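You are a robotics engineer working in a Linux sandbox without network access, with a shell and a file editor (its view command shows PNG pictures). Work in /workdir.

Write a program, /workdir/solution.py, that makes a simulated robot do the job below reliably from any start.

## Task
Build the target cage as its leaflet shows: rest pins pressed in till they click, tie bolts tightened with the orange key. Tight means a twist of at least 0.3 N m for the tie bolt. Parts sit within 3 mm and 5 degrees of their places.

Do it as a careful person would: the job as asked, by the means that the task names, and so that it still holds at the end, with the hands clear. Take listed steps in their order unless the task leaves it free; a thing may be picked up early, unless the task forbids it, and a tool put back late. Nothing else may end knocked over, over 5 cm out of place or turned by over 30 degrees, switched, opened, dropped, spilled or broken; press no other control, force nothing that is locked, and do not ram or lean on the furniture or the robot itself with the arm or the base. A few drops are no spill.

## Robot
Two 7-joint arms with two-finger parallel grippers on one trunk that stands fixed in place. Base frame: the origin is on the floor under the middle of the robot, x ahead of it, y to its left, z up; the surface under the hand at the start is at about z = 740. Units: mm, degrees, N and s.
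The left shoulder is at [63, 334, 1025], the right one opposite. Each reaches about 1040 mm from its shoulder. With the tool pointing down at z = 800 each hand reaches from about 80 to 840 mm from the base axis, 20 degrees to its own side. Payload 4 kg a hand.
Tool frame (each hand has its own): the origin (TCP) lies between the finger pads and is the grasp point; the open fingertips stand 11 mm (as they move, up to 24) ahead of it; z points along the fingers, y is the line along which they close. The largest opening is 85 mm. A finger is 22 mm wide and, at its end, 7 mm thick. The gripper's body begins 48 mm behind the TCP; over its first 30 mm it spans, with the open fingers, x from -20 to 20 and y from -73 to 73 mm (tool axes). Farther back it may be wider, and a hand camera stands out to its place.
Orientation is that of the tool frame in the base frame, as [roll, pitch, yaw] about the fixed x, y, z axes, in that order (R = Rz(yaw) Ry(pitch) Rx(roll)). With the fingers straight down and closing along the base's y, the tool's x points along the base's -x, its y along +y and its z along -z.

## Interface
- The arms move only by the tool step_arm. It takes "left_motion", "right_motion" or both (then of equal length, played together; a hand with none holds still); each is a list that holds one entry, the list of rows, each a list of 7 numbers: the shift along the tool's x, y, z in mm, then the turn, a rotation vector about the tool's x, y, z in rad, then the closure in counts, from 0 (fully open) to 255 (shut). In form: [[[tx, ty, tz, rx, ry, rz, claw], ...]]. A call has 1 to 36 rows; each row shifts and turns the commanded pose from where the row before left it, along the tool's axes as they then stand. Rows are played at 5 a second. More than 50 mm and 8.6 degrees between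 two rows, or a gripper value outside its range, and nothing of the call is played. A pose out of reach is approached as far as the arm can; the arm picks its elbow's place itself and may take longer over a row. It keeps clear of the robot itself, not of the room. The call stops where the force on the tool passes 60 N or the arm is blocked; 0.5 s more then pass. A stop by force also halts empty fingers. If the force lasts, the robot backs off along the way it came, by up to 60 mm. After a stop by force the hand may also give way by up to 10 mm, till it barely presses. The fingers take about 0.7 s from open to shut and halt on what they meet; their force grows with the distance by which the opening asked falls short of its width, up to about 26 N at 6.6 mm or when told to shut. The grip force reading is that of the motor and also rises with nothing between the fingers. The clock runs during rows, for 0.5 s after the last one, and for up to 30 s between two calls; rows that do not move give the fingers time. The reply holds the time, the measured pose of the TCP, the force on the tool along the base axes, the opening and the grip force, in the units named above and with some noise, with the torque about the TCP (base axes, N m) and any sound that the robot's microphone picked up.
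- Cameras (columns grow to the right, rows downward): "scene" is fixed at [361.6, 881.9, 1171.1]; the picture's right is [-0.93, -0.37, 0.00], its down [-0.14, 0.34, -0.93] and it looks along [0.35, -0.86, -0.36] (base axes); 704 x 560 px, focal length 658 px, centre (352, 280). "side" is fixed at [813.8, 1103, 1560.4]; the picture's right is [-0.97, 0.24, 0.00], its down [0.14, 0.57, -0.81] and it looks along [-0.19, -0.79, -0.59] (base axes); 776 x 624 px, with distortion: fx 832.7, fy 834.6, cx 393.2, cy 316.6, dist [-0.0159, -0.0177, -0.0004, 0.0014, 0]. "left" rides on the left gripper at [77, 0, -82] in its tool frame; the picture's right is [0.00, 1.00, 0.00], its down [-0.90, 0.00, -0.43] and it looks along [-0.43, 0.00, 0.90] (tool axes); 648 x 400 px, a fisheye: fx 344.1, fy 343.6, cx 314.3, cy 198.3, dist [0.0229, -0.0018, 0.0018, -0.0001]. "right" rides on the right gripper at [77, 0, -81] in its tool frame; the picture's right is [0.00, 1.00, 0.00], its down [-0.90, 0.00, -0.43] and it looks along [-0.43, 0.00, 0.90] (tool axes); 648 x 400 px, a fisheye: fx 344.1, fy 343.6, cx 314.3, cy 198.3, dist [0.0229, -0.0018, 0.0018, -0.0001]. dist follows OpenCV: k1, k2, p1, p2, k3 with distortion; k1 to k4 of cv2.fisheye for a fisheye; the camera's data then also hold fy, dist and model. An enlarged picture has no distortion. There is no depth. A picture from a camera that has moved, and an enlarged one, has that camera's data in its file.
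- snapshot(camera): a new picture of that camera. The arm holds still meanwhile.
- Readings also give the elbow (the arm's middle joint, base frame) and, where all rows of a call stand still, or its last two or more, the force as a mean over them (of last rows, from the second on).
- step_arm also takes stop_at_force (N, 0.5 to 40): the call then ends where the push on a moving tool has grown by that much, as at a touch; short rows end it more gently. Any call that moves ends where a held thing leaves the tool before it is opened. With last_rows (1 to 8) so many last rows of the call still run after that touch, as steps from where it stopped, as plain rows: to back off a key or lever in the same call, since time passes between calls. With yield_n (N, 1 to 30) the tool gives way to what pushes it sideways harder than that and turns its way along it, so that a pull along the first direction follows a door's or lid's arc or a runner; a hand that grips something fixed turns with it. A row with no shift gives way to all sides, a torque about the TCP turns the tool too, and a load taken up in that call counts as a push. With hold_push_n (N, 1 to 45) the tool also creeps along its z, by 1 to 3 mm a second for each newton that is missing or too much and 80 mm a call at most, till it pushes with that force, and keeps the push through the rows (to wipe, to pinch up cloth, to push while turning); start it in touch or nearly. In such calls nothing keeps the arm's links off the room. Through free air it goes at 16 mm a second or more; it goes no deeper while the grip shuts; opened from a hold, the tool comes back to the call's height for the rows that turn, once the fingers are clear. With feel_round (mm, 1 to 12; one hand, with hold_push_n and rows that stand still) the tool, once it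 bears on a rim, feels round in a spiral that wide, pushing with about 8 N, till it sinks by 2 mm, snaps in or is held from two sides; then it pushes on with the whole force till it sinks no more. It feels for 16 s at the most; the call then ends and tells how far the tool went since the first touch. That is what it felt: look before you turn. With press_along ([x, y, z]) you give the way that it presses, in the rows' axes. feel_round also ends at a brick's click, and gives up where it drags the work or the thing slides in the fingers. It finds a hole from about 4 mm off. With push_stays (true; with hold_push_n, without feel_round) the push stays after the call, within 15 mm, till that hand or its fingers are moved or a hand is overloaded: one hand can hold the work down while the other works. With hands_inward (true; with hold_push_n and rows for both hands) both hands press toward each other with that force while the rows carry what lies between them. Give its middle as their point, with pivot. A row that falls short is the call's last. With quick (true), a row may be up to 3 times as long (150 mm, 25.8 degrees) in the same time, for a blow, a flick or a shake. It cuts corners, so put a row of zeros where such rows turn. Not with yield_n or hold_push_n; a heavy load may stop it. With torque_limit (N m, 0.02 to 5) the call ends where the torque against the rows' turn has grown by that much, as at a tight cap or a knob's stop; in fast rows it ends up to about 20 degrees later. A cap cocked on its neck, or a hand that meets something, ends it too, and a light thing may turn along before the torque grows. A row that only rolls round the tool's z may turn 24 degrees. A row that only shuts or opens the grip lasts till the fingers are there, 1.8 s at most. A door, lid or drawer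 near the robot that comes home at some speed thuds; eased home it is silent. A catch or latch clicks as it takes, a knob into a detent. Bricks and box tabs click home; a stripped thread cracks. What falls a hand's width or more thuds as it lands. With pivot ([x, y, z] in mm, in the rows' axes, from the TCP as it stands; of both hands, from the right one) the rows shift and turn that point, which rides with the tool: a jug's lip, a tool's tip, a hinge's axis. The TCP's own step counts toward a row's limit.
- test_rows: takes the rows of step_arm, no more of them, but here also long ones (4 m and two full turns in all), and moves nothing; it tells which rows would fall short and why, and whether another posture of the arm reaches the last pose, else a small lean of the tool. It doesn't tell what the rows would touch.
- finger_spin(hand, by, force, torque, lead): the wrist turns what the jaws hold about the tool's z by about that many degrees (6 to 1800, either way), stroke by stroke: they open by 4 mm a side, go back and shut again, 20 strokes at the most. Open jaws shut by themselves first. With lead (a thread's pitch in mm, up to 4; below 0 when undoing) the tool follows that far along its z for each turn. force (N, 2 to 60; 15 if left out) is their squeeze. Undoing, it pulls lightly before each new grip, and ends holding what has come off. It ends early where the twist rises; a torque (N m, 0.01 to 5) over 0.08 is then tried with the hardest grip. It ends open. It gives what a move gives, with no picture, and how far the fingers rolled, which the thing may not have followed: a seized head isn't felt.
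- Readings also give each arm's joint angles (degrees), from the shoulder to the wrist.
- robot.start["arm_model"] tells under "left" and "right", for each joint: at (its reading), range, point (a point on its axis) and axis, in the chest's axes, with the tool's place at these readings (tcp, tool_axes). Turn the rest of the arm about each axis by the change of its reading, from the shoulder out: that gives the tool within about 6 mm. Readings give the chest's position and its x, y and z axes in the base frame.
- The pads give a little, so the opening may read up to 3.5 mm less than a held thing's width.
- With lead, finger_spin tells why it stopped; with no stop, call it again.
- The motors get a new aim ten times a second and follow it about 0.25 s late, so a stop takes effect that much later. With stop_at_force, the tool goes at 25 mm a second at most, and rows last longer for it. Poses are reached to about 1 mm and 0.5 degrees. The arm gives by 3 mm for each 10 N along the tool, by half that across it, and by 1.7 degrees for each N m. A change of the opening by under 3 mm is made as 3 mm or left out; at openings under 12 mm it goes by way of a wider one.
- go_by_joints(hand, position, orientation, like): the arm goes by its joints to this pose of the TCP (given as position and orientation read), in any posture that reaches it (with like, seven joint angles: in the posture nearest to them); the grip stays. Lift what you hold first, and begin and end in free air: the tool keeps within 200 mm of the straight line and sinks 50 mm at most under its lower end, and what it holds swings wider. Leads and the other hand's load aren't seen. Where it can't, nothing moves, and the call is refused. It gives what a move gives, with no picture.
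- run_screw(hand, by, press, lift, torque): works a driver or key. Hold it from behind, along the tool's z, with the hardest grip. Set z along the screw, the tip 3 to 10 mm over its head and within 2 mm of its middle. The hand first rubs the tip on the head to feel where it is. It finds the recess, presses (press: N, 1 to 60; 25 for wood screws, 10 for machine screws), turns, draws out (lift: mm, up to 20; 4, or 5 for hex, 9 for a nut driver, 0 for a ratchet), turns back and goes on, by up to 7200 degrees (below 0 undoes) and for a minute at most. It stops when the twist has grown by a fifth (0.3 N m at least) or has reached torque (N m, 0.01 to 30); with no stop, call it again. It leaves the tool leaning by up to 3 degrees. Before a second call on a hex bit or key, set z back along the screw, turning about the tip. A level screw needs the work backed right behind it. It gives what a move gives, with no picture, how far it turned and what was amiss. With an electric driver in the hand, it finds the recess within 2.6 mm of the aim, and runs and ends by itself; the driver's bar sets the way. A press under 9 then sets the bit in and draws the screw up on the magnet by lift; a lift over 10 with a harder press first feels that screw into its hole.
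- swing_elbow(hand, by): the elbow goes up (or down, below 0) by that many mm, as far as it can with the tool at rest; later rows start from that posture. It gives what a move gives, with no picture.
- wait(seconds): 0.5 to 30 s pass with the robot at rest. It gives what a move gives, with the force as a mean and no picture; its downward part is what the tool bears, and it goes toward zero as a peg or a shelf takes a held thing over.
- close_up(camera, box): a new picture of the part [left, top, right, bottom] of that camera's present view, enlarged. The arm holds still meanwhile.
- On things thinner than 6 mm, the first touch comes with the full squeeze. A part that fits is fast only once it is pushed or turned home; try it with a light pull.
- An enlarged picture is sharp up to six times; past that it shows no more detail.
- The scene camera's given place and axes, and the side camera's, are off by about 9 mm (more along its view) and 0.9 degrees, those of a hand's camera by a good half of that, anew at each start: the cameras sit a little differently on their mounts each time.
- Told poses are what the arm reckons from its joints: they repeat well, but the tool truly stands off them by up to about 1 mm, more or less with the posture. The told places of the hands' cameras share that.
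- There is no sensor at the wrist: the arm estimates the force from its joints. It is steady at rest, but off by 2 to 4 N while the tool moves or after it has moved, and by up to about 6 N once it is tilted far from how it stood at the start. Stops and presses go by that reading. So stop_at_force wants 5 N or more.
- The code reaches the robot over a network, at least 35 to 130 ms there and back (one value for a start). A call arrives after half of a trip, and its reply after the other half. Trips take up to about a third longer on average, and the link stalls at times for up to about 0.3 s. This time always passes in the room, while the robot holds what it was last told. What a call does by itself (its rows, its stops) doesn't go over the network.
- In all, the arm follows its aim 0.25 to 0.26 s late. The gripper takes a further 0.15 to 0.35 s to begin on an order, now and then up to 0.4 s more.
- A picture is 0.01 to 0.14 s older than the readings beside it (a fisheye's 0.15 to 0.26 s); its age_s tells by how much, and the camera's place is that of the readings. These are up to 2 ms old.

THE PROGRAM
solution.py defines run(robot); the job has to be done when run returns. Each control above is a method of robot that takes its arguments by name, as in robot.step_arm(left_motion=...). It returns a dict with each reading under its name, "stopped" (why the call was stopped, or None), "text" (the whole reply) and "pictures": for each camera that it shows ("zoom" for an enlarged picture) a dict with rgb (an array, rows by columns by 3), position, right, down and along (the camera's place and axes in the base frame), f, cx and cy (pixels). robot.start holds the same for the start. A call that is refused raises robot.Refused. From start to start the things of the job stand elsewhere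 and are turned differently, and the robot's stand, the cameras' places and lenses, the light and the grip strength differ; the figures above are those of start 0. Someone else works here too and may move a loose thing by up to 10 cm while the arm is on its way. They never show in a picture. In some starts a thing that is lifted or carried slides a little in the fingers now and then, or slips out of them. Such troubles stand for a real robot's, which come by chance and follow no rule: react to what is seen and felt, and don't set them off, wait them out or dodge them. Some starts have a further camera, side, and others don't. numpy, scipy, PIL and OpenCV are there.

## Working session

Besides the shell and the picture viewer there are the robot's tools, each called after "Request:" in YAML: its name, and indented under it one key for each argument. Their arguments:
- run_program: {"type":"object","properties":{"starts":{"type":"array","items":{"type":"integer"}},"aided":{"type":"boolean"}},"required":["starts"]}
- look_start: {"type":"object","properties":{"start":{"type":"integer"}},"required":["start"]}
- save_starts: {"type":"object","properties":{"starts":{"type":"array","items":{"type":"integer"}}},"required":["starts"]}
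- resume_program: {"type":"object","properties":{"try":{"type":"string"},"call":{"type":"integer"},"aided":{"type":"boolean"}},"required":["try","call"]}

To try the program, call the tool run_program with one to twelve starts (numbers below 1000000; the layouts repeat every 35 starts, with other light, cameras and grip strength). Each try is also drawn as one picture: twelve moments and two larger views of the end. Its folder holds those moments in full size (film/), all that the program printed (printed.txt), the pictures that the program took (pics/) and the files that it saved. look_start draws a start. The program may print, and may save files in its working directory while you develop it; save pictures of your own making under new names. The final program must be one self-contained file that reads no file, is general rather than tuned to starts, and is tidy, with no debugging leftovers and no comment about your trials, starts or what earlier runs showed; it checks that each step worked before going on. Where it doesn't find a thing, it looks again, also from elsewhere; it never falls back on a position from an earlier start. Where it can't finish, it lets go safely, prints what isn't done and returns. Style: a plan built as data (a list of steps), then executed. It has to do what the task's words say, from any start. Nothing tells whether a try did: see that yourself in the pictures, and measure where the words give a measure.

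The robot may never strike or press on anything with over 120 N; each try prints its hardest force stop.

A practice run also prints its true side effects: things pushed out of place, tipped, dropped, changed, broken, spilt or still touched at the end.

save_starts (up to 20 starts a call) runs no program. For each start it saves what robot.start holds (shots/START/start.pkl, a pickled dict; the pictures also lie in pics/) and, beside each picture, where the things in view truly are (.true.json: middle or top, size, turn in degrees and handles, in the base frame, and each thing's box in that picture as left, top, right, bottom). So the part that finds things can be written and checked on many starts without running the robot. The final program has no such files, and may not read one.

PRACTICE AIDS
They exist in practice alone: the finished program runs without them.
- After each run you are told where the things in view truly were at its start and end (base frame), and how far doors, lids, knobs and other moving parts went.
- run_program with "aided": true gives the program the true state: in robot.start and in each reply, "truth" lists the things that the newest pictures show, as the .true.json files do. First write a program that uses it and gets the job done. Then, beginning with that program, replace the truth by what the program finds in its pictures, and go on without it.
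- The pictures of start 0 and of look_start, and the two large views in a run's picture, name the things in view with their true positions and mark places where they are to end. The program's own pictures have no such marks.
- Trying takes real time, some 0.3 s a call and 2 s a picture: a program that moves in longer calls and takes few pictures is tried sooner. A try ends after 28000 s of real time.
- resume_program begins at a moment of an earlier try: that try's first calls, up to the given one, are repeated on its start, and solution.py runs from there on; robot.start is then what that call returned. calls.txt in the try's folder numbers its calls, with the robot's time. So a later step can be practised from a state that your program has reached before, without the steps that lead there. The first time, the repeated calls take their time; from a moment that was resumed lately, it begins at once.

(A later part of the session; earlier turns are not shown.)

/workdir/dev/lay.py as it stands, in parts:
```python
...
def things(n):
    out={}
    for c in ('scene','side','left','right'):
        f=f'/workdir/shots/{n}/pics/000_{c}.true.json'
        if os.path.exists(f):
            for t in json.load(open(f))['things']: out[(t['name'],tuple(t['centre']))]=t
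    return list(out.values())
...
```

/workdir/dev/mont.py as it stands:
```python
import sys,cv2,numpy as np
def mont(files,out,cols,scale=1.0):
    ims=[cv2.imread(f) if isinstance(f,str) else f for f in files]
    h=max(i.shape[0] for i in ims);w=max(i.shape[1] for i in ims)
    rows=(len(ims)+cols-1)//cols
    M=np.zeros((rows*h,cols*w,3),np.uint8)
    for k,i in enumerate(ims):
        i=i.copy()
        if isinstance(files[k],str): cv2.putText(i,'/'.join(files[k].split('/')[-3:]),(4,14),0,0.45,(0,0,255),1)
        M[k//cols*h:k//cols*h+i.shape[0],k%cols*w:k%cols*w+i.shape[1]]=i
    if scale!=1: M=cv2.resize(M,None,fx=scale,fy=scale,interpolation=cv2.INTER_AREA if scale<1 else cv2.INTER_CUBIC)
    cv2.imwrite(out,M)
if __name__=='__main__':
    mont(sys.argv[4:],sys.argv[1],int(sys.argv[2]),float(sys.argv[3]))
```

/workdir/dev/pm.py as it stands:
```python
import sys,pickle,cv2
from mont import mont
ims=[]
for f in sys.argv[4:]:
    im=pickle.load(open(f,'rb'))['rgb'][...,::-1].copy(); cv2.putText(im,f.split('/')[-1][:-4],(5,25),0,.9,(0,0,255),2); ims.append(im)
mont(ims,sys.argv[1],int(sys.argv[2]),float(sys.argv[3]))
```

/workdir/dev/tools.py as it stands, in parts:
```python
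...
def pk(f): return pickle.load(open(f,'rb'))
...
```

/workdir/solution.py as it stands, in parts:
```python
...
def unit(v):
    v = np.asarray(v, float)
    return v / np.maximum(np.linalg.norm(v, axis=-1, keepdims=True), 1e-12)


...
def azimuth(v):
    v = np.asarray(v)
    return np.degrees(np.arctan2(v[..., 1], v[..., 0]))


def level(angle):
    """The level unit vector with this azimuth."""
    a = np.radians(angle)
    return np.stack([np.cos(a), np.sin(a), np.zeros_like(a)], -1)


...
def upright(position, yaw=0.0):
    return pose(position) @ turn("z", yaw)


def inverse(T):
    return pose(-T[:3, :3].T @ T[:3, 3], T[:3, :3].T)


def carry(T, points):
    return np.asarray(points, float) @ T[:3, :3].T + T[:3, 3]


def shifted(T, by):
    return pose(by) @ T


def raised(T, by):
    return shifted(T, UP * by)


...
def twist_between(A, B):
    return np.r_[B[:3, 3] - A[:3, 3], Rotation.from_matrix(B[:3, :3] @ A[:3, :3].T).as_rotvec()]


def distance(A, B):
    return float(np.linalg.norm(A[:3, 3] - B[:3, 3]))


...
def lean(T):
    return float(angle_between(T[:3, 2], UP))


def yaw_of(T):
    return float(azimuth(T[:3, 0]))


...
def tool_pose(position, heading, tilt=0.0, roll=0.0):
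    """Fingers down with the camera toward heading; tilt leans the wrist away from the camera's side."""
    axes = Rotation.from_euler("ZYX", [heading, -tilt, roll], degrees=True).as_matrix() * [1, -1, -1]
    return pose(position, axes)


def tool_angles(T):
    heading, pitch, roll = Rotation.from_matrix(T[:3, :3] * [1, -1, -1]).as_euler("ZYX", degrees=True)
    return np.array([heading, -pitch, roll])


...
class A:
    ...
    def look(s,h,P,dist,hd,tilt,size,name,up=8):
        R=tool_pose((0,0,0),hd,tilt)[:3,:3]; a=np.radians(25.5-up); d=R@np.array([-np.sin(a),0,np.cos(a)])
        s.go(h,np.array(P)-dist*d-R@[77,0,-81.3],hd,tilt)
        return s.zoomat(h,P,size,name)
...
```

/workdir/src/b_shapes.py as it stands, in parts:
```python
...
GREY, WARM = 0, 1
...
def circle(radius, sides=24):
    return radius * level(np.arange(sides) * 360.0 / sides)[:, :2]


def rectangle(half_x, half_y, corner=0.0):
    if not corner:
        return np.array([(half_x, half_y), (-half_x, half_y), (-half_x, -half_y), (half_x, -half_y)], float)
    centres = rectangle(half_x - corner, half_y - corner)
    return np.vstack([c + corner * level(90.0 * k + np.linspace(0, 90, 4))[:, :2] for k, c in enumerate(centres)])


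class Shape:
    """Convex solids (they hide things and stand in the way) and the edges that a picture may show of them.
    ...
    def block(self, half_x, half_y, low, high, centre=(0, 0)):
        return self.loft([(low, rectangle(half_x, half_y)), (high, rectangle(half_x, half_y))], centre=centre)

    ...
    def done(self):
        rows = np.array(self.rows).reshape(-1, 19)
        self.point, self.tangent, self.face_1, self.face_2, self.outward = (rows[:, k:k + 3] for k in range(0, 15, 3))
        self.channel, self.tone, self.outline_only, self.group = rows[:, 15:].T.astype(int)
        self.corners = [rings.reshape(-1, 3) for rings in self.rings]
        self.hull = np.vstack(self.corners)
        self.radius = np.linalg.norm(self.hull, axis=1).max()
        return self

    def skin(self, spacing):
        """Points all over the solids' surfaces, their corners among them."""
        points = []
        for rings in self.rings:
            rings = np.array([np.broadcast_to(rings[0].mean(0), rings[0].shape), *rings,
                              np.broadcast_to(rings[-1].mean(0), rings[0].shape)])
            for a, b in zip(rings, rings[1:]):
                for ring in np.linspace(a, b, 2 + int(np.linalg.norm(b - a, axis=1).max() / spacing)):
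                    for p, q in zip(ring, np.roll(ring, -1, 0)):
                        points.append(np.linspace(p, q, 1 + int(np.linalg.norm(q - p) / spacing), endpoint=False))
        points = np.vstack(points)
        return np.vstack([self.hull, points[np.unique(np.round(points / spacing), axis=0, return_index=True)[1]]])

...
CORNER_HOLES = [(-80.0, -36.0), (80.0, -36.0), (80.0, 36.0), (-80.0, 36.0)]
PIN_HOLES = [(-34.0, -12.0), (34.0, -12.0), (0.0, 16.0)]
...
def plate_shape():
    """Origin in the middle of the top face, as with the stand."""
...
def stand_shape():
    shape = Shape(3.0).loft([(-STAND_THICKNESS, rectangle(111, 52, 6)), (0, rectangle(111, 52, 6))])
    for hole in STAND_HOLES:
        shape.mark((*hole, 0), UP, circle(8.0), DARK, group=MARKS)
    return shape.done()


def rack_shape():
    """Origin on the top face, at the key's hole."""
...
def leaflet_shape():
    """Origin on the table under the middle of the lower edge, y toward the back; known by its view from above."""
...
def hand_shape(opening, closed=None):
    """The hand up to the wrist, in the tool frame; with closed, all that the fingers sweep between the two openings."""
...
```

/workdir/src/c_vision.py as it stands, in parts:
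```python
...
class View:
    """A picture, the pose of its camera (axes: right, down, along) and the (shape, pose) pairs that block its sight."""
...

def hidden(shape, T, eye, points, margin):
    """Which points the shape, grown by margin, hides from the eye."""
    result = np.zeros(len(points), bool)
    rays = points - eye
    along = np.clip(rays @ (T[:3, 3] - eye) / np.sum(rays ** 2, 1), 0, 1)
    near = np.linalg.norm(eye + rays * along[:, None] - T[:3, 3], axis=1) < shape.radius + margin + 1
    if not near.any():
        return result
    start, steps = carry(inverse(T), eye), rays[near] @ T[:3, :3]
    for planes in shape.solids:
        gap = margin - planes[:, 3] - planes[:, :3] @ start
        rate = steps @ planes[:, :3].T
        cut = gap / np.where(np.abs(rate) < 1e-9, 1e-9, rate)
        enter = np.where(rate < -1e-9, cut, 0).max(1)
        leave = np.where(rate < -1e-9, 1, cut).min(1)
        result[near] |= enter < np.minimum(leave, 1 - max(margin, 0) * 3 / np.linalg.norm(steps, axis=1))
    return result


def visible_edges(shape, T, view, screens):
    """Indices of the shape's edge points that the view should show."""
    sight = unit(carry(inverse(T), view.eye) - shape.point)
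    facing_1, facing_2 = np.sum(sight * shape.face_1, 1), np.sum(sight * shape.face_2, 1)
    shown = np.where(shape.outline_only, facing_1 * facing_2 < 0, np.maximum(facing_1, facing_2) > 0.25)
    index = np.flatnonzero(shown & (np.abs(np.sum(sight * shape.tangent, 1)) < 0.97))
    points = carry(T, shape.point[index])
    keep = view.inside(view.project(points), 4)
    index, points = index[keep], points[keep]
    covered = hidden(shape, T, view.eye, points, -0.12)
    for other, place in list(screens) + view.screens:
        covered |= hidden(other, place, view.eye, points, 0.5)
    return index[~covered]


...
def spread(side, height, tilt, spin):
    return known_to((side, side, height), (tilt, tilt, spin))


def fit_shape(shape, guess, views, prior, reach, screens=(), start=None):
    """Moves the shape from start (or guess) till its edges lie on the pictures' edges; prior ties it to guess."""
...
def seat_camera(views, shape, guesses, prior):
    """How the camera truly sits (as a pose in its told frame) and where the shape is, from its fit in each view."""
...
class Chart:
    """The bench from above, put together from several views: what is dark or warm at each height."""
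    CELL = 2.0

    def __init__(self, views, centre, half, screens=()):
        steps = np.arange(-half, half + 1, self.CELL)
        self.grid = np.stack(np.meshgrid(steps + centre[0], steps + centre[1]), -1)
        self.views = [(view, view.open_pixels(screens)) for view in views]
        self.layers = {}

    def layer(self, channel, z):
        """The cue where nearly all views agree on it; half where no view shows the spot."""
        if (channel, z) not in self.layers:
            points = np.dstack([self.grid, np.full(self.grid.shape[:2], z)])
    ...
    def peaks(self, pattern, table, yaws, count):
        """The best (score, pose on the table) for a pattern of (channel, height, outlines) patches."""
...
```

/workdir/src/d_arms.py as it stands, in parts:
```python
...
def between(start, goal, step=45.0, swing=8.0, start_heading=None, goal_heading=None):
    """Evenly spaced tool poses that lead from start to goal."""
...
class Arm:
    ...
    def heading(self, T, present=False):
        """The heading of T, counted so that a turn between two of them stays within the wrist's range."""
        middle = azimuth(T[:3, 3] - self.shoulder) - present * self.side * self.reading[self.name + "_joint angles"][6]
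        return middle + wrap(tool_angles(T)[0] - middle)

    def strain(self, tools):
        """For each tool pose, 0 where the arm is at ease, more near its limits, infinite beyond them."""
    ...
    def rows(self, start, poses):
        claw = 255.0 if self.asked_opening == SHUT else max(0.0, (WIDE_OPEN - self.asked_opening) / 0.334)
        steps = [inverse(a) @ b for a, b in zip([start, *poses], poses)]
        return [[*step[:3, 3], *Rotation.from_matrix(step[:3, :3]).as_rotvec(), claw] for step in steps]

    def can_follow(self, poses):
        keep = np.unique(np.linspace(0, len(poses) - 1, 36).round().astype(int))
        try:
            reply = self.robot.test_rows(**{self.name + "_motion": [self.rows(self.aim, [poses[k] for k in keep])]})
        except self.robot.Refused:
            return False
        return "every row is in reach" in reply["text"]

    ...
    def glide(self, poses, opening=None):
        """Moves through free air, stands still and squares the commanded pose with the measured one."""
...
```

Request:
resume_program:
  try: "runs/011_start42"
  call: 43

```text
start 42: the program ran to its end; ended at 318 s after 167 calls; force stops 0; side effects: tc key is still touched; picture: runs/013_start42/film.png
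truly, at the start (base frame, mm): cage base plate middle [567.0, -38.0, 747.0], turned -89.0 degrees; hexagon post middle [406.0, 222.0, 770.0], turned 4.0 degrees; hexagon post middle [637.0, 97.0, 770.0], turned -26.0 degrees; hexagon post middle [391.0, 104.0, 770.0], turned -167.0 degrees; hexagon post middle [332.0, 162.0, 770.0], turned 140.0 degrees; hexagon post middle [548.0, 241.0, 770.0], turned -174.0 degrees; hexagon post middle [451.0, 250.0, 770.0], turned -85.0 degrees; hexagon post middle [392.0, 177.0, 770.0], turned 146.0 degrees; hexagon post middle [688.0, 236.0, 770.0], turned -65.0 degrees; long cage bar middle [359.0, -24.0, 748.0], turned -99.0 degrees; short cage bar middle [476.0, -98.0, 748.0], turned -90.0 degrees; long cage bar middle [429.0, -30.0, 748.0], turned -86.0 degrees; short cage bar middle [481.0, 39.0, 748.0], turned -91.0 degrees; tie bolt middle [533.0, -195.0, 814.0], turned -86.0 degrees; tie bolt middle [537.0, -259.0, 814.0], turned -86.0 degrees; tie bolt middle [593.0, -191.0, 814.0], turned -86.0 degrees
truly, at the end (base frame, mm): cage base plate middle [590.0, -51.0, 747.0], turned -111.0 degrees; hexagon post middle [406.0, 222.0, 770.0], turned 4.0 degrees; hexagon post middle [637.0, 97.0, 770.0], turned -26.0 degrees; hexagon post middle [391.0, 104.0, 770.0], turned -167.0 degrees; hexagon post middle [332.0, 162.0, 770.0], turned 140.0 degrees; hexagon post middle [548.0, 241.0, 770.0], turned -174.0 degrees; hexagon post middle [451.0, 250.0, 770.0], turned -85.0 degrees; hexagon post middle [392.0, 177.0, 770.0], turned 146.0 degrees; hexagon post middle [688.0, 236.0, 770.0], turned -65.0 degrees; long cage bar middle [359.0, -24.0, 748.0], turned -99.0 degrees; short cage bar middle [476.0, -98.0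, 748.0], turned -90.0 degrees; long cage bar middle [429.0, -30.0, 748.0], turned -86.0 degrees; short cage bar middle [481.0, 39.0, 748.0], turned -91.0 degrees; tie bolt middle [528.0, -113.0, 815.0], turned -107.0 degrees; tie bolt middle [537.0, -260.0, 814.0], turned -87.0 degrees; tie bolt middle [595.0, -139.0, 819.0], turned -108.0 degrees
0.3] Mz 0.18 sd 0.00 [ 0.1 -1.4 -0.2] w 15.9 23.6 None
press [530.7, -117.9, 973.3] [-179.7, -0.2, -0.3] Mz 0.18 sd 0.00 [-0.  -1.9  3.1] w 15.6 23.7 None
+3 [530.5, -117.7, 973.3] [-179.8, -0.2, -3.0] Mz 0.18 sd 0.00 [ 0.2 -1.5  3.8] w 15.6 23.8 None
+6 [529.9, -117.1, 973.1] [-179.9, -0.5, -5.5] Mz 0.48 sd 0.01 [-0.6 -1.7  4.4] w 15.9 23.6 None
+9 [529.4, -115.5, 972.9] [-179.2, -0.3, -8.7] Mz 0.40 sd 0.00 [-0.7  0.9  3.6] w 15.9 24.1 None
+12 [530.1, -114.7, 973.4] [-179.3, -0.1, -11.7] Mz 0.33 sd 0.00 [-3.   1.6  3.3] w 15.9 23.7 None
+15 [530.4, -115.2, 973.0] [-179.0, 0.0, -14.4] Mz 0.35 sd 0.01 [-1.6  0.9  4.3] w 15.9 24.6 None
+18 [530.2, -114.5, 972.8] [-179.0, -0.3, -17.6] Mz 0.35 sd 0.00 [-0.6  3.4  2.6] w 16.5 23.7 None
+21 [530.5, -114.3, 972.7] [-178.9, -0.4, -20.5] Mz 0.43 sd 0.01 [-0.7  3.   3.2] w 16.5 24.0 None
+24 [530.4, -114.5, 972.5] [-178.8, -0.4, -23.5] Mz 0.31 sd 0.00 [-0.   3.5  3.4] w 16.5 23.9 None
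+27 [531.0, -114.7, 972.6] [-178.9, -0.2, -26.7] Mz 0.41 sd 0.00 [-1.1  2.5  1.6] w 16.5 23.6 None
+30 [530.9, -114.0, 972.7] [-179.0, -0.3, -29.3] Mz 0.38 sd 0.00 [-0.2  4.1  1.5] w 16.5 24.1 None
+33 [531.1, -113.3, 972.4] [-178.8, -0.2, -32.4] Mz 0.54 sd 0.01 [0.2 4.3 3.4] w 16.5 23.6 None
+36 [530.8, -113.1, 972.3] [-178.9, -0.2, -35.4] Mz 0.56 sd 0.01 [-0.3  3.1  2.8] w 16.5 23.7 None
+39 [530.4, -113.5, 972.2] [-178.9, -0.2, -37.9] Mz 0.64 sd 0.01 [-0.5  2.8  2.9] w 16.8 24.1 None
+42 [530.6, -114.0, 972.3] [-178.8, 0.3, -41.1] Mz 0.65 sd 0.03 [0.2 2.3 2.9] w 18.0 24.0 None
+45 [531.3, -114.6, 972.7] [-178.9, 0.2, -44.1] Mz 0.68 sd 0.02 [-0.3  3.   2.8] w 19.2 24.2 None
+48 [530.5, -113.8, 972.4] [-178.9, 0.1, -47.0] Mz 0.72 sd 0.03 [0.5 2.6 2.2] w 20.4 23.4 None
-6 [531.6, -113.9, 972.1] [-178.9, 0.0, -41.3] Mz 0.54 sd 0.00 [0.5 3.2 3.2] w 18.0 24.1 None
-12 [531.5, -115.0, 971.8] [-178.9, -0.3, -35.8] Mz 0.24 sd 0.01 [1.5 2.5 1.8] w 16.5 23.9 None
-18 [532.1, -116.1, 971.8] [-179.3, -0.1, -30.4] Mz 0.04 sd 0.01 [1.2 2.7 2.4] w 15.9 23.9 None
-24 [531.9, -116.6, 971.8] [-178.9, -0.3, -24.3] Mz 0.03 sd 0.00 [2.5 1.  1.5] w 15.9 24.2 None
-30 [532.5, -116.5, 971.7] [-179.1, -0.3, -18.4] Mz 0.09 sd 0.00 [2.2 1.6 2. ] w 15.9 24.0 None
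-36 [532.1, -117.6, 971.6] [-179.1, -0.6, -12.8] Mz -0.05 sd 0.01 [3.2 1.1 3.6] w 15.9 24.2 None
out [530.9, -118.7, 984.4] [-179.4, -0.1, -12.3] Mz 0.12 sd 0.00 [-0.2 -2.1 -0.6] w 15.9 23.8 None
 [506.3, -112.9, 984.5] e [-0.2  0.5  0.1] F [1.25, -1.0, 0.2] M [0.26, 0.09, -0.01] w 15.6 23.6   dt 1.4
```

```bash
cd /workdir; grep -v -E "^(left|chest)" runs/013_start42/printed.txt | head -24| cut -c1-200; cd dev;  python pm.py ../v/a.png 4 0.6 ../runs/013_start42/u{0,4,8,12,16,20,21,22}.pkl
```

```text
t: 151.2
right_position: [530.7, -118.0, 973.4]
right_orientation: [-179.6, 0.0, -0.3]
right_force: [0.6, -1.2, 0.3]
right_torque: [0.4, 0.28, 0.18]
right_grip_width: 15.9
right_finger_force: 24.1
right_joint angles: [1.2, 37.3, -41.3, 76.7, 24.2, 74.6, -43.1]
right_elbow: [311.9, -332.2, 1361.9]
turned: 441.0
stopped: the grip bears no more twist
start [530.8, -117.9, 973.4] [-179.7, -0.1, -0.3] Mz 0.18 sd 0.00 [ 0.1 -1.4 -0.2] w 15.9 23.6 None
press [530.7, -117.9, 973.3] [-179.7, -0.2, -0.3] Mz 0.18 sd 0.00 [-0.  -1.9  3.1] w 15.6 23.7 None
+3 [530.5, -117.7, 973.3] [-179.8, -0.2, -3.0] Mz 0.18 sd 0.00 [ 0.2 -1.5  3.8] w 15.6 23.8 None
+6 [529.9, -117.1, 973.1] [-179.9, -0.5, -5.5] Mz 0.48 sd 0.01 [-0.6 -1.7  4.4] w 15.9 23.6 None
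+9 [529.4, -115.5, 972.9] [-179.2, -0.3, -8.7] Mz 0.40 sd 0.00 [-0.7  0.9  3.6] w 15.9 24.1 None
+12 [530.1, -114.7, 973.4] [-179.3, -0.1, -11.7] Mz 0.33 sd 0.00 [-3.   1.6  3.3] w 15.9 23.7 None
+15 [530.4, -115.2, 973.0] [-179.0, 0.0, -14.4] Mz 0.35 sd 0.01 [-1.6  0.9  4.3] w 15.9 24.6 None
+18 [530.2, -114.5, 972.8] [-179.0, -0.3, -17.6] Mz 0.35 sd 0.00 [-0.6  3.4  2.6] w 16.5 23.7 None
+21 [530.5, -114.3, 972.7] [-178.9, -0.4, -20.5] Mz 0.43 sd 0.01 [-0.7  3.   3.2] w 16.5 24.0 None
+24 [530.4, -114.5, 972.5] [-178.8, -0.4, -23.5] Mz 0.31 sd 0.00 [-0.   3.5  3.4] w 16.5 23.9 None
+27 [531.0, -114.7, 972.6] [-178.9, -0.2, -26.7] Mz 0.41 sd 0.00 [-1.1  2.5  1.6] w 16.5 23.6 None
+30 [530.9, -114.0, 972.7] [-179.0, -0.3, -29.3] Mz 0.38 sd 0.00 [-0.2  4.1  1.5] w 16.5 24.1 None
+33 [531.1, -113.3, 972.4] [-178.8, -0.2, -32.4] Mz 0.54 sd 0.01 [0.2 4.3 3.4] w 16.5 23.6 None
```

View /workdir/v/a.png

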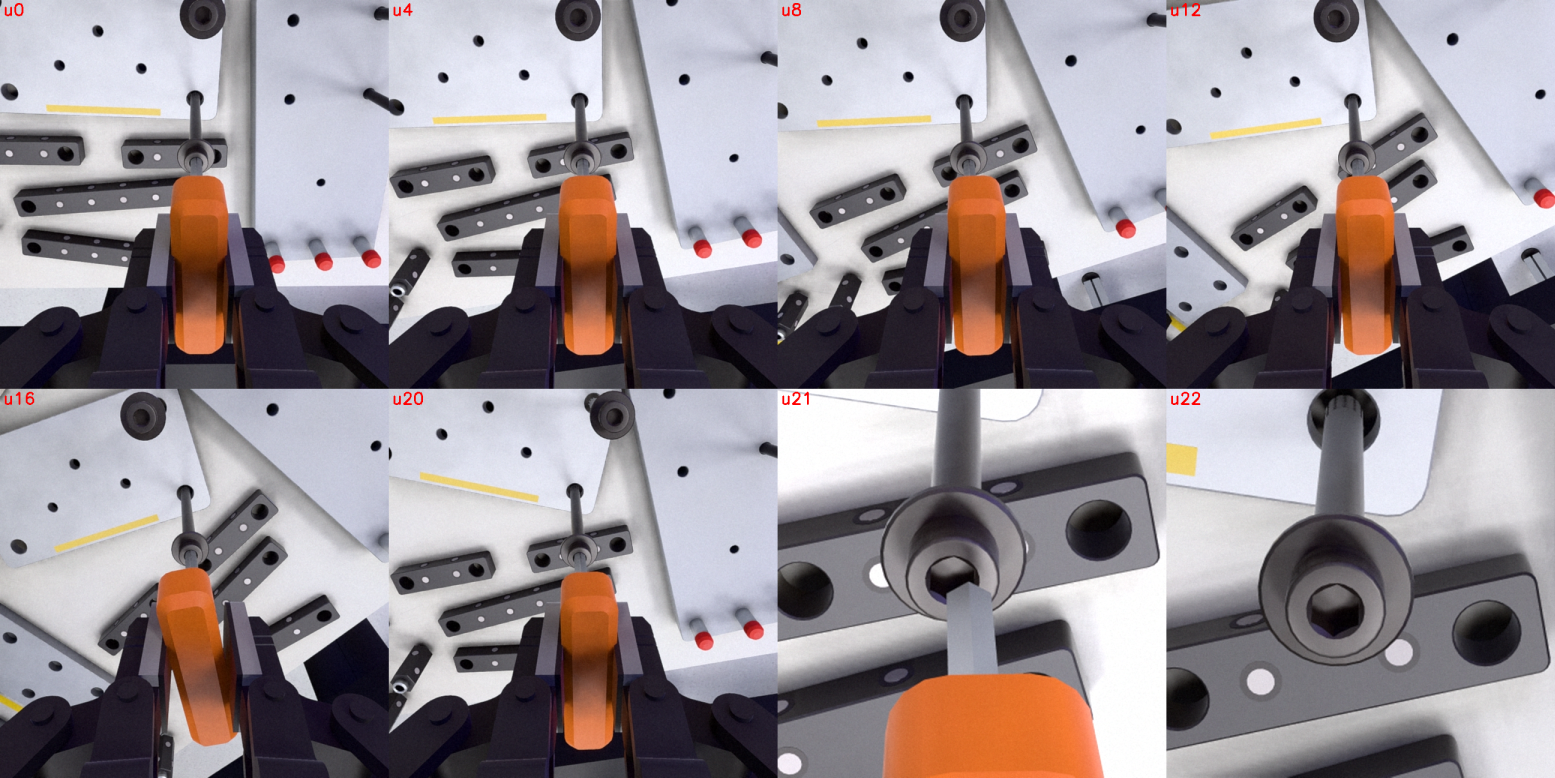

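```bash
cd /workdir; python - <<'EOF'
import re
p='src/b_shapes.py'; s=open(p).read()
s=s.replace('''        self.channel, self.tone, self.outline_only, self.group = rows[:, 15:].T.astype(int)
        self.corners = [rings.reshape(-1, 3) for rings in self.rings]
        self.hull = np.vstack(self.corners)
        self.radius = np.linalg.norm(self.hull, axis=1).max()
        return self

    def skin(self, spacing):''','''        self.channel, self.tone, self.outline_only, self.group = rows[:, 15:].T.astype(int)
        self.corners = [rings.reshape(-1, 3) for rings in self.rings]
        self.hull = np.vstack(self.corners)
        self.middles = np.array([corners.mean(0) for corners in self.corners])
        self.radii = np.array([np.linalg.norm(c - middle, axis=1).max() for c, middle in zip(self.corners, self.middles)])
        return self

    def add(self, other, T):
        """Takes in a finished shape at this pose."""
        for planes, rings in zip(other.solids, other.rings):
            self.solids.append(planes @ inverse(T))
            self.rings.append(carry(T, rings))
        vectors = [v @ T[:3, :3].T for v in (other.tangent, other.face_1, other.face_2, other.outward)]
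        self.rows.extend(np.c_[carry(T, other.point), *vectors, other.channel, other.tone, other.outline_only, other.group])
        return self

    @functools.lru_cache(None)
    def skin(self, spacing):''')
s=s.replace("np.c_[carry(T, other.point), *vectors, other.channel, other.tone, other.outline_only, other.group]","np.column_stack([carry(T, other.point), *vectors, other.channel, other.tone, other.outline_only,\n                                          other.group])")
open(p,'w').write(s)
p='src/c_vision.py'; s=open(p).read()
a=s.index('def hidden('); b=s.index('def visible_edges')
s=s[:a]+'''def hidden(shape, T, eye, points, margin):
    """Which points the shape, grown by margin, hides from the eye."""
    result = np.zeros(len(points), bool)
    start, steps = carry(inverse(T), eye), (points - eye) @ T[:3, :3]
    lengths, middles = np.linalg.norm(steps, axis=1), shape.middles - start
    ahead = middles @ (steps / lengths[:, None]).T
    nearest = np.clip(ahead, 0, lengths)
    passes = np.sum(middles ** 2, 1)[:, None] - 2 * ahead * nearest + nearest ** 2 < (shape.radii[:, None] + 2) ** 2
    for planes, near in zip(shape.solids, passes):
        near = np.flatnonzero(near & ~result)
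        if len(near):
            rate = steps[near] @ planes[:, :3].T
            cut = (margin - planes[:, 3] - planes[:, :3] @ start) / np.where(np.abs(rate) < 1e-9, 1e-9, rate)
            enter = np.where(rate < -1e-9, cut, 0).max(1)
            leave = np.where(rate < -1e-9, 1, cut).min(1)
            result[near] = enter < np.minimum(leave, 1 - max(margin, 0) * 3 / lengths[near])
    return result


'''+s[b:]
s=s.replace("    return result\n\n\n\ndef seat_camera","    return result\n\n\ndef seat_camera")
s=s.replace('''    CELL = 2.0

    def __init__(self, views, centre, half, screens=()):
        steps = np.arange(-half, half + 1, self.CELL)''','''
    def __init__(self, views, centre, half, screens=(), cell=2.0):
        self.cell, steps = cell, np.arange(-half, half + 1, cell)''').replace('self.CELL','self.cell')
open(p,'w').write(s)
EOF
cat > src/e_bench.py <<'EOF'

# ---------------------------------------------------------------- what is known of the bench

@dataclass(eq=False)
class Kind:
    name: str
    shape: Shape


PLATE, STAND = Kind("plate", plate_shape()), Kind("post stand", stand_shape())
RACK, LEAFLET = Kind("rack", rack_shape()), Kind("leaflet", leaflet_shape())
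UNSEEN = Kind("room for what is not yet seen", Shape().block(500, 700, 0, 165).block(250, 700, 0, 300, (370, 0)).done())


@dataclass(eq=False)
class Thing:
    """Its pose counts from the thing that it sits in, if there is one."""
    kind: Kind
    local: np.ndarray
    holder: "Thing" = None

    @property
    def pose(self):
        return self.local if self.holder is None else self.holder.pose @ self.local

    @pose.setter
    def pose(self, T):
        self.local = T if self.holder is None else inverse(self.holder.pose) @ T

    @property
    def body(self):
        return self.kind.shape, self.pose


class Relief:
    """The height of the bench at each spot, with the things on it widened by each of three margins."""
    CELL, LOW, SIZE, MARGINS = 1.5, np.array([-450.0, -1275.0]), (1200, 1700), (2.0, 5.0, 12.0)

    def __init__(self, table, things):
        self.tops = np.full((len(self.MARGINS), *self.SIZE), table, np.float32)
        for thing in things:
            (row, column), patch = self.patch(thing.kind.shape, thing.pose.round(3).tobytes())
            window = self.tops[:, row:row + patch.shape[1], column:column + patch.shape[2]]
            np.maximum(window, patch[:, :window.shape[1], :window.shape[2]], out=window)

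    @classmethod
    def cells(cls, points):
        return np.clip((points[..., :2] - cls.LOW) / cls.CELL + 0.5, 0, np.array(cls.SIZE) - 1).astype(int)

    @classmethod
    @functools.lru_cache(200)
    def patch(cls, shape, pose_bytes):
        T = np.frombuffer(pose_bytes).reshape(4, 4)
        hull = carry(T, shape.hull)
        low, high = cls.cells(hull.min(0) - 15), cls.cells(hull.max(0) + 15) + 1
        spots = cls.LOW + cls.CELL * np.moveaxis(np.mgrid[low[0]:high[0], low[1]:high[1]], 0, -1)
        top = np.zeros(high - low, np.float32)
        for planes in shape.solids:
            planes = planes @ inverse(T)
            rise = np.where(np.abs(planes[:, 2]) < 1e-6, 1e-6, planes[:, 2])
            heights = -(spots @ planes[:, :2].T + planes[:, 3]) / rise
            roof, floor = heights[..., rise > 0].min(-1), heights[..., rise < 0].max(-1)
            top = np.maximum(top, np.where(roof > floor, roof, 0).astype(np.float32))
        sizes = [2 * round(margin / cls.CELL) + 1 for margin in cls.MARGINS]
        return low, np.array([cv2.dilate(top, cv2.getStructuringElement(cv2.MORPH_ELLIPSE, (k, k))) for k in sizes])

    def height(self, points, grade):
        cells = self.cells(np.asarray(points))
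        return self.tops[grade, cells[..., 0], cells[..., 1]]

    def gap(self, points, grade):
        """How far the points could sink."""
        return np.min(points[..., 2] - self.height(points, grade), -1)

    def room(self, points):
        """How many of the margins the points keep."""
        return sum(self.gap(points, grade) > 0.8 for grade in range(len(self.MARGINS)))


class Bench:
    def __init__(self):
        self.things, self.table = [], None

    def all(self, kind):
        return [thing for thing in self.things if thing.kind is kind]

    def the(self, kind):
        return next(iter(self.all(kind)), None)

    def add(self, kind, local, holder=None):
        self.things.append(Thing(kind, local, holder))
        return self.things[-1]

    def relief(self, without=(), more=()):
        return Relief(self.table, [thing for thing in self.things if thing not in without] + list(more))

    def screens(self, without=()):
        return [thing.body for thing in self.things if thing not in without and thing.kind is not UNSEEN]
EOF
cat > src/f_routes.py <<'EOF'

# ---------------------------------------------------------------- ways through the air

HEADROOM = 18.0


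def hand_points(opening, closed=None):
    return hand_shape(round(opening), closed and round(closed)).skin(7.0)


def place_points(tools, points):
    tools = np.asarray(tools)
    return points @ np.swapaxes(tools[..., :3, :3], -1, -2) + tools[..., None, :3, 3]


def roof_over(heights):
    """The lowest arch, without dips, that lies over all the heights."""
    steps = np.arange(len(heights))
    corners = [0]
    while corners[-1] < len(heights) - 1:
        k = corners[-1]
        corners.append(k + 1 + int(np.argmax((heights[k + 1:] - heights[k]) / (steps[k + 1:] - k))))
    return np.interp(steps, corners, heights[corners])


def thinned(poses, step=45.0, swing=8.2):
    """As few of the poses as the length of a row allows; the first one is where the tool stands."""
    kept = [poses[0]]
    for here, following in zip(poses[1:], poses[2:]):
        twist = twist_between(kept[-1], following)
        if np.linalg.norm(twist[:3]) > step or np.degrees(np.linalg.norm(twist[3:])) > swing:
            kept.append(here)
    return kept[1:] + [poses[-1]]


def route(arm, start, goal, relief, points, floor=0.0):
    """(cost, poses): straight up, over everything with no point under floor, and straight down; None if there is none."""
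    first, last = arm.heading(start, present=start is arm.aim), arm.heading(goal)
    middle = between(start, goal, 1e6, np.abs(last - first) / 2 + 90, first, last)
    half_way = tool_pose((start[:3, 3] + goal[:3, 3]) / 2, (first + last) / 2, (tool_angles(start)[1] + tool_angles(goal)[1]) / 2)
    inward = level(azimuth(arm.shoulder - half_way[:3, 3]))
    best = None
    for pull in (0, 70, 150, 250):
        via = shifted(half_way, inward * pull)
        legs = np.array([start, *between(start, via, 11, 2, first, (first + last) / 2),
                         *between(via, goal, 11, 2, (first + last) / 2, last)])
        swept = place_points(legs, points)
        lifted = floor - swept[..., 2].min(-1)
        for grade, extra in ((2, 0.0), (1, 1.5), (0, 5.0)):
            arch = legs.copy()
            arch[:, 2, 3] = roof_over(legs[:, 2, 3] + np.maximum(np.maximum(HEADROOM - relief.gap(swept, grade), lifted), 0))
            arch = [T for a, b in zip(arch, arch[1:]) for T in between(a, b, 22, 4)]
            top = raised(start, max(0.0, arch[0][2, 3] - start[2, 3]))
            up, down = between(start, top, 40), between(arch[-1], goal, 40)
            length = sum(distance(a, b) for a, b in zip([start, *up, *arch, *down], [*up, *arch, *down]))
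            cost = length / 300 + extra + arm.strain(np.array(arch + down))[len(arch) // 8:].max()
            if np.isfinite(cost) and (best is None or cost < best[0]):
                pause = [top] * (distance(start, top) > 5), [arch[-1]] * 2 * (distance(arch[-1], goal) > 5)
                best = cost, (up + pause[0]) * bool(pause[0]) + thinned([top, *arch]) + pause[1] + down
        if best and best[0] < distance(start, goal) / 300 + 2:
            break
    return best


def vantages(arm, point, turns, tilts, span, relief, screens=()):
    """Tool poses, best first, from which the hand's camera sees the point from about span away."""
    outward, options, costs = azimuth(point - arm.shoulder), [], []
    for (i, by), (j, tilt), side, up, far in itertools.product(enumerate(turns), enumerate(tilts), (0, -15, 15, -30, 30),
                                                               (8, -4, 20), (1.0, 1.2, 1.45)):
        axes = tool_pose((0, 0, 0), outward + by, tilt)
        camera = axes @ arm.mount
        sight = camera[:3, :3] @ unit([np.tan(np.radians(side)), -np.tan(np.radians(up)), 1])
        options.append(shifted(axes, point - span * far * sight - camera[:3, 3]))
        costs.append(0.15 * (i + j) + (side / 35) ** 2 + ((up - 8) / 25) ** 2 + 2 * (far - 1))
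    costs = costs + arm.strain(np.array(options))
    for k in np.argsort(costs)[:np.isfinite(costs).sum()]:
        eye = (options[k] @ arm.mount)[:3, 3]
        if relief.gap(carry(options[k], hand_points(arm.asked_opening)), 2) > HEADROOM and \
                not any(hidden(shape, T, eye, point[None], 3.0)[0] for shape, T in screens):
            yield options[k]
EOF
cat > dev/e7.py <<'EOF'

import pickle,time
PLATE_PATTERN=[(GREY,14,[circle(7)+h for h in CORNER_HOLES]),(GREY,14,[circle(3.5)+h for h in PIN_HOLES]),(WARM,14,[rectangle(50,2)+(0,-49)])]
def run(robot):
    bench=Bench(); arms=[Arm(robot,n) for n in ('right','left')]; t0=time.time(); LOG=[]
    for c in ('right','left','side','scene'):
        if c not in robot.start['pictures']: continue
        v=View(robot.start['pictures'][c]); sc,T=Chart([v],(600,0),700,cell=3).peaks(PLATE_PATTERN,740,range(0,360,5),1)[0]
        f=fit_shape(PLATE.shape,raised(T,14),[v],spread(5,10,1,3),5)
        if f.support>.6: break
    print(c,round(f.support,2),f.pose[:3,3].round(1),round(time.time()-t0,1))
    plate=bench.add(PLATE,upright((*f.pose[:2,3],754),yaw_of(f.pose))); bench.table=740.
    out=azimuth(plate.pose[:3,3]); F=upright((*plate.pose[:2,3],740),out); bench.add(UNSEEN,F); relief=bench.relief()
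    def go(arm,goals):
        for goal in itertools.islice(goals,6):
            r=route(arm,arm.aim,goal,relief,hand_points(85))
            if r and arm.can_follow(r[1]):
                ok=arm.glide(r[1])
                if not ok: print('glide failed',arm.reading['stopped'],twist_between(goal,arm.tool).round(2))
                return ok
            print('no route' if not r else 'cannot follow',goal[:3,3].round(),tool_angles(goal).round())
        print('none')
    V0=View.__init__
    def init(self,picture,camera=None,screens=()):
        V0(self,picture,camera,screens); self.picture=picture
    View.__init__=init
    def keep(arm,view,tag): LOG.append(dict(arm=arm.name,tag=tag,picture=view.picture,tool=view.screens[0][1]@np.eye(4),offset=arm.offset,read={k:v for k,v in arm.reading.items() if k.startswith(arm.name)}))
    go(arms[1],[arms[1].rest])
    for arm in arms:
        if np.linalg.norm((plate.pose[:3,3]-arm.shoulder)[:2])>900: continue
        views=[];guesses=[]
        for turns,tilts in (((-80,-60,-40),(25,15,35)),((0,15,-15),(55,48)),((80,60,40),(25,15,35)),((30,10,-10),(0,10,20)),((-30,-10),(35,25))):
            if not go(arm,vantages(arm,plate.pose[:3,3],turns,tilts,300,relief)): continue
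            v=arm.look(plate.kind.shape.hull@plate.pose[:3,:3].T*1.15+plate.pose[:3,3]); keep(arm,v,'cal')
            sc,T=Chart([v],plate.pose[:2,3],130).peaks(PLATE_PATTERN,740,yaw_of(plate.pose)+np.arange(-8,9,2),1)[0]
            f=fit_shape(PLATE.shape,raised(T,14),[v],spread(5,10,1,3),4)
            if f.support>.6: views.append(v); guesses.append(f.pose)
            else: print('bad',f.support)
            keep(arm,arm.look(),'wide')
        corr,P,dbt=seat_camera(views,PLATE.shape,guesses,spread(30,30,.15,10))
        print(arm.name,'corr',corr[:3,3].round(1),np.degrees(twist_between(np.eye(4),corr)[3:]).round(2),'plate',P[:3,3].round(2),round(yaw_of(P),2),round(lean(P),2),'doubt',round(dbt,2),arm.reading['t'])
        plate.pose=upright(P[:3,3],yaw_of(P))
        spots=[(-170,-170),(20,-220)] if arm.name=='right' else [(-180,120),(-100,260),(120,280)]
        if arm.name=='right' and np.linalg.norm((plate.pose[:3,3]-arms[1].shoulder)[:2])>900: spots+=[(-180,120),(-100,260),(120,280)]
        for sp in spots:
            if go(arm,vantages(arm,carry(F,(*sp,20)),(0,-25,25),(25,35,45,55),330,relief)): keep(arm,arm.look(),'wide')
        go(arm,[arm.rest])
    pickle.dump(LOG,open('log.pkl','wb')); print('end',arm.reading['t'],round(time.time()-t0))
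EOF
cat src/*.py dev/e7.py > solution.py
cat > dev/mock0.py <<'EOF'
from tools import *
import types
src=open('/workdir/solution.py').read(); g={}; exec(compile(src,'sol','exec'),g); globals().update({k:v for k,v in g.items() if not k.startswith('__')})
import time
for n in (0,12,26):
    s=pk(f'../shots/{n}/start.pkl'); robot=types.SimpleNamespace(start=s)
    import lay
    P=[t for t in lay.things(n) if 'plate' in t['name']][0]; c=np.array([*P['centre'][:2],754.])
    b=Bench(); b.table=740; b.add(UNSEEN,upright((*c[:2],740),azimuth(c))); t=time.time(); rel=b.relief(); print('relief',time.time()-t)
    for name in ('right','left'):
        arm=Arm(robot,name); here=arm.aim
        for turns,tilts in (((-80,-60,-40),(25,15,35)),((0,15,-15),(55,48)),((80,60,40),(25,15,35)),((30,10,-10),(0,10,20)),((-30,-10),(35,25))):
            t=time.time(); G=next(vantages(arm,c,turns,tilts,300,rel),None)
            if G is None: print('none'); continue
            t1=time.time(); r=route(arm,here,G,rel,hand_points(85)); 
            print(n,name,G[:3,3].round(),tool_angles(G).round(),arm.strain(G).round(2),r and (round(r[0],2),len(r[1]),max(distance(a,b) for a,b in zip([here]+r[1],r[1]))//1),round(t1-t,2),round(time.time()-t1,2)); here=G
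EOF
cd dev; python mock0.py
```

```text
relief 0.2790837287902832
0 right [607.  98. 945.] [-6. 25. -0.] 0.04 (np.float64(1.41), 25, 11.0) 0.04 0.07
0 right [539.  -8. 952.] [34. 48.  0.] 0.02 (np.float64(0.44), 7, 21.0) 0.01 0.02
0 right [662.  18. 945.] [74. 25.  0.] 0.04 (np.float64(0.46), 7, 21.0) 0.01 0.02
0 right [657.  38. 951.] [64. 20.  0.] 0.08 (np.float64(0.16), 3, 14.0) 0.02 0.01
0 right [607.  85. 945.] [ 4. 25. -0.] 0.0 (np.float64(0.26), 9, 8.0) 0.01 0.03
0 left [671. 165. 946.] [-81.  25.   0.] 0.01 (np.float64(2.32), 34, 9.0) 0.01 0.11
0 left [584. 130. 984.] [-21.  48.   0.] 0.02 (np.float64(0.36), 10, 11.0) 0.02 0.04
0 left [624.  45. 946.] [39. 25.  0.] 0.01 (np.float64(0.35), 10, 11.0) 0.01 0.03
0 left [660.  88. 958.] [ 9. 10.  0.] 0.06 (np.float64(0.25), 6, 12.0) 0.01 0.02
0 left [636. 149. 946.] [-51.  25.   0.] 0.0 (np.float64(0.23), 9, 8.0) 0.01 0.03
relief 0.24833369255065918
12 right [ 559. -450.  945.] [-102.   25.    0.] 0.12 (np.float64(1.75), 12, 19.0) 0.01 0.03
12 right [ 434. -606.  972.] [-7. 48.  0.] 0.55 (np.float64(1.4), 14, 16.0) 0.01 0.05
12 right [ 507. -588.  945.] [58. 25.  0.] 0.12 (np.float64(0.42), 10, 8.0) 0.02 0.03
12 right [ 558. -523.  958.] [ 8. -0.  0.] 0.0 (np.float64(0.33), 8, 11.0) 0.01 0.02
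12 right [ 498. -466.  945.] [-52.  25.  -0.] 0.0 (np.float64(0.28), 10, 9.0) 0.01 0.03
12 left [ 494. -323.  948.] [-101.   35.    0.] 0.47 (np.float64(1.69), 12, 28.0) 0.01 0.03
12 left [ 460. -373.  953.] [-61.  48.   0.] 0.0 (np.float64(0.45), 7, 10.0) 0.01 0.02
12 left [ 400. -375.  948.] [-21.  35.  -0.] 0.47 (np.float64(0.67), 7, 10.0) 0.01 0.02
none
12 left [ 481. -342.  957.] [-71.  35.   0.] 0.07 (np.float64(0.53), 8, 13.0) 0.01 0.02
relief 0.10633325576782227
26 right [641.  55. 944.] [-10.  25.   0.] 0.05 (np.float64(1.74), 25, 13.0) 0.01 0.08
26 right [565. -46. 950.] [30. 48. -0.] 0.01 (np.float64(0.44), 7, 21.0) 0.02 0.02
26 right [692. -31. 944.] [70. 25.  0.] 0.05 (np.float64(0.47), 7, 21.0) 0.01 0.02
26 right [688. -11. 950.] [60. 20.  0.] 0.09 (np.float64(0.17), 3, 14.0) 0.01 0.01
26 right [640.  42. 944.] [-0. 25. -0.] 0.0 (np.float64(0.27), 9, 8.0) 0.01 0.03
26 left [685. 109. 945.] [-64.  25.   0.] 0.0 (np.float64(3.35), 17, 43.0) 0.01 0.19
26 left [559. 113. 953.] [-24.  48.   0.] 0.15 (np.float64(0.58), 7, 21.0) 0.01 0.02
26 left [646.  21. 945.] [16. 25.  0.] 0.0 (np.float64(0.43), 7, 21.0) 0.02 0.02
26 left [661.  36. 951.] [ 6. 20.  0.] 0.01 (np.float64(0.08), 3, 14.0) 0.01 0.01
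26 left [674. 102. 945.] [-54.  25.  -0.] 0.0 (np.float64(0.23), 9, 8.0) 0.01 0.03
```

```bash
cd /workdir; python - <<'EOF'
p='src/f_routes.py'; s=open(p).read()
s=s.replace("    middle = between(start, goal, 1e6, np.abs(last - first) / 2 + 90, first, last)\n","")
s=s.replace("            cost = length / 300 + extra + arm.strain(np.array(arch + down))[len(arch) // 8:].max()\n",
"""            strains = arm.strain(np.array([start, *arch, *down]))
            cost = length / 300 + extra + strains[min(np.isfinite(strains).argmax() + 1, len(arch)):].max()
""")
open(p,'w').write(s)
EOF
cat src/*.py dev/e7.py > solution.py; cd dev; python mock0.py | head -3
```

```text
relief 0.2851252555847168
0 right [607.  98. 945.] [-6. 25. -0.] 0.04 (np.float64(2.19), 25, 11.0) 0.04 0.08
0 right [539.  -8. 952.] [34. 48.  0.] 0.02 (np.float64(0.44), 7, 21.0) 0.01 0.03
```

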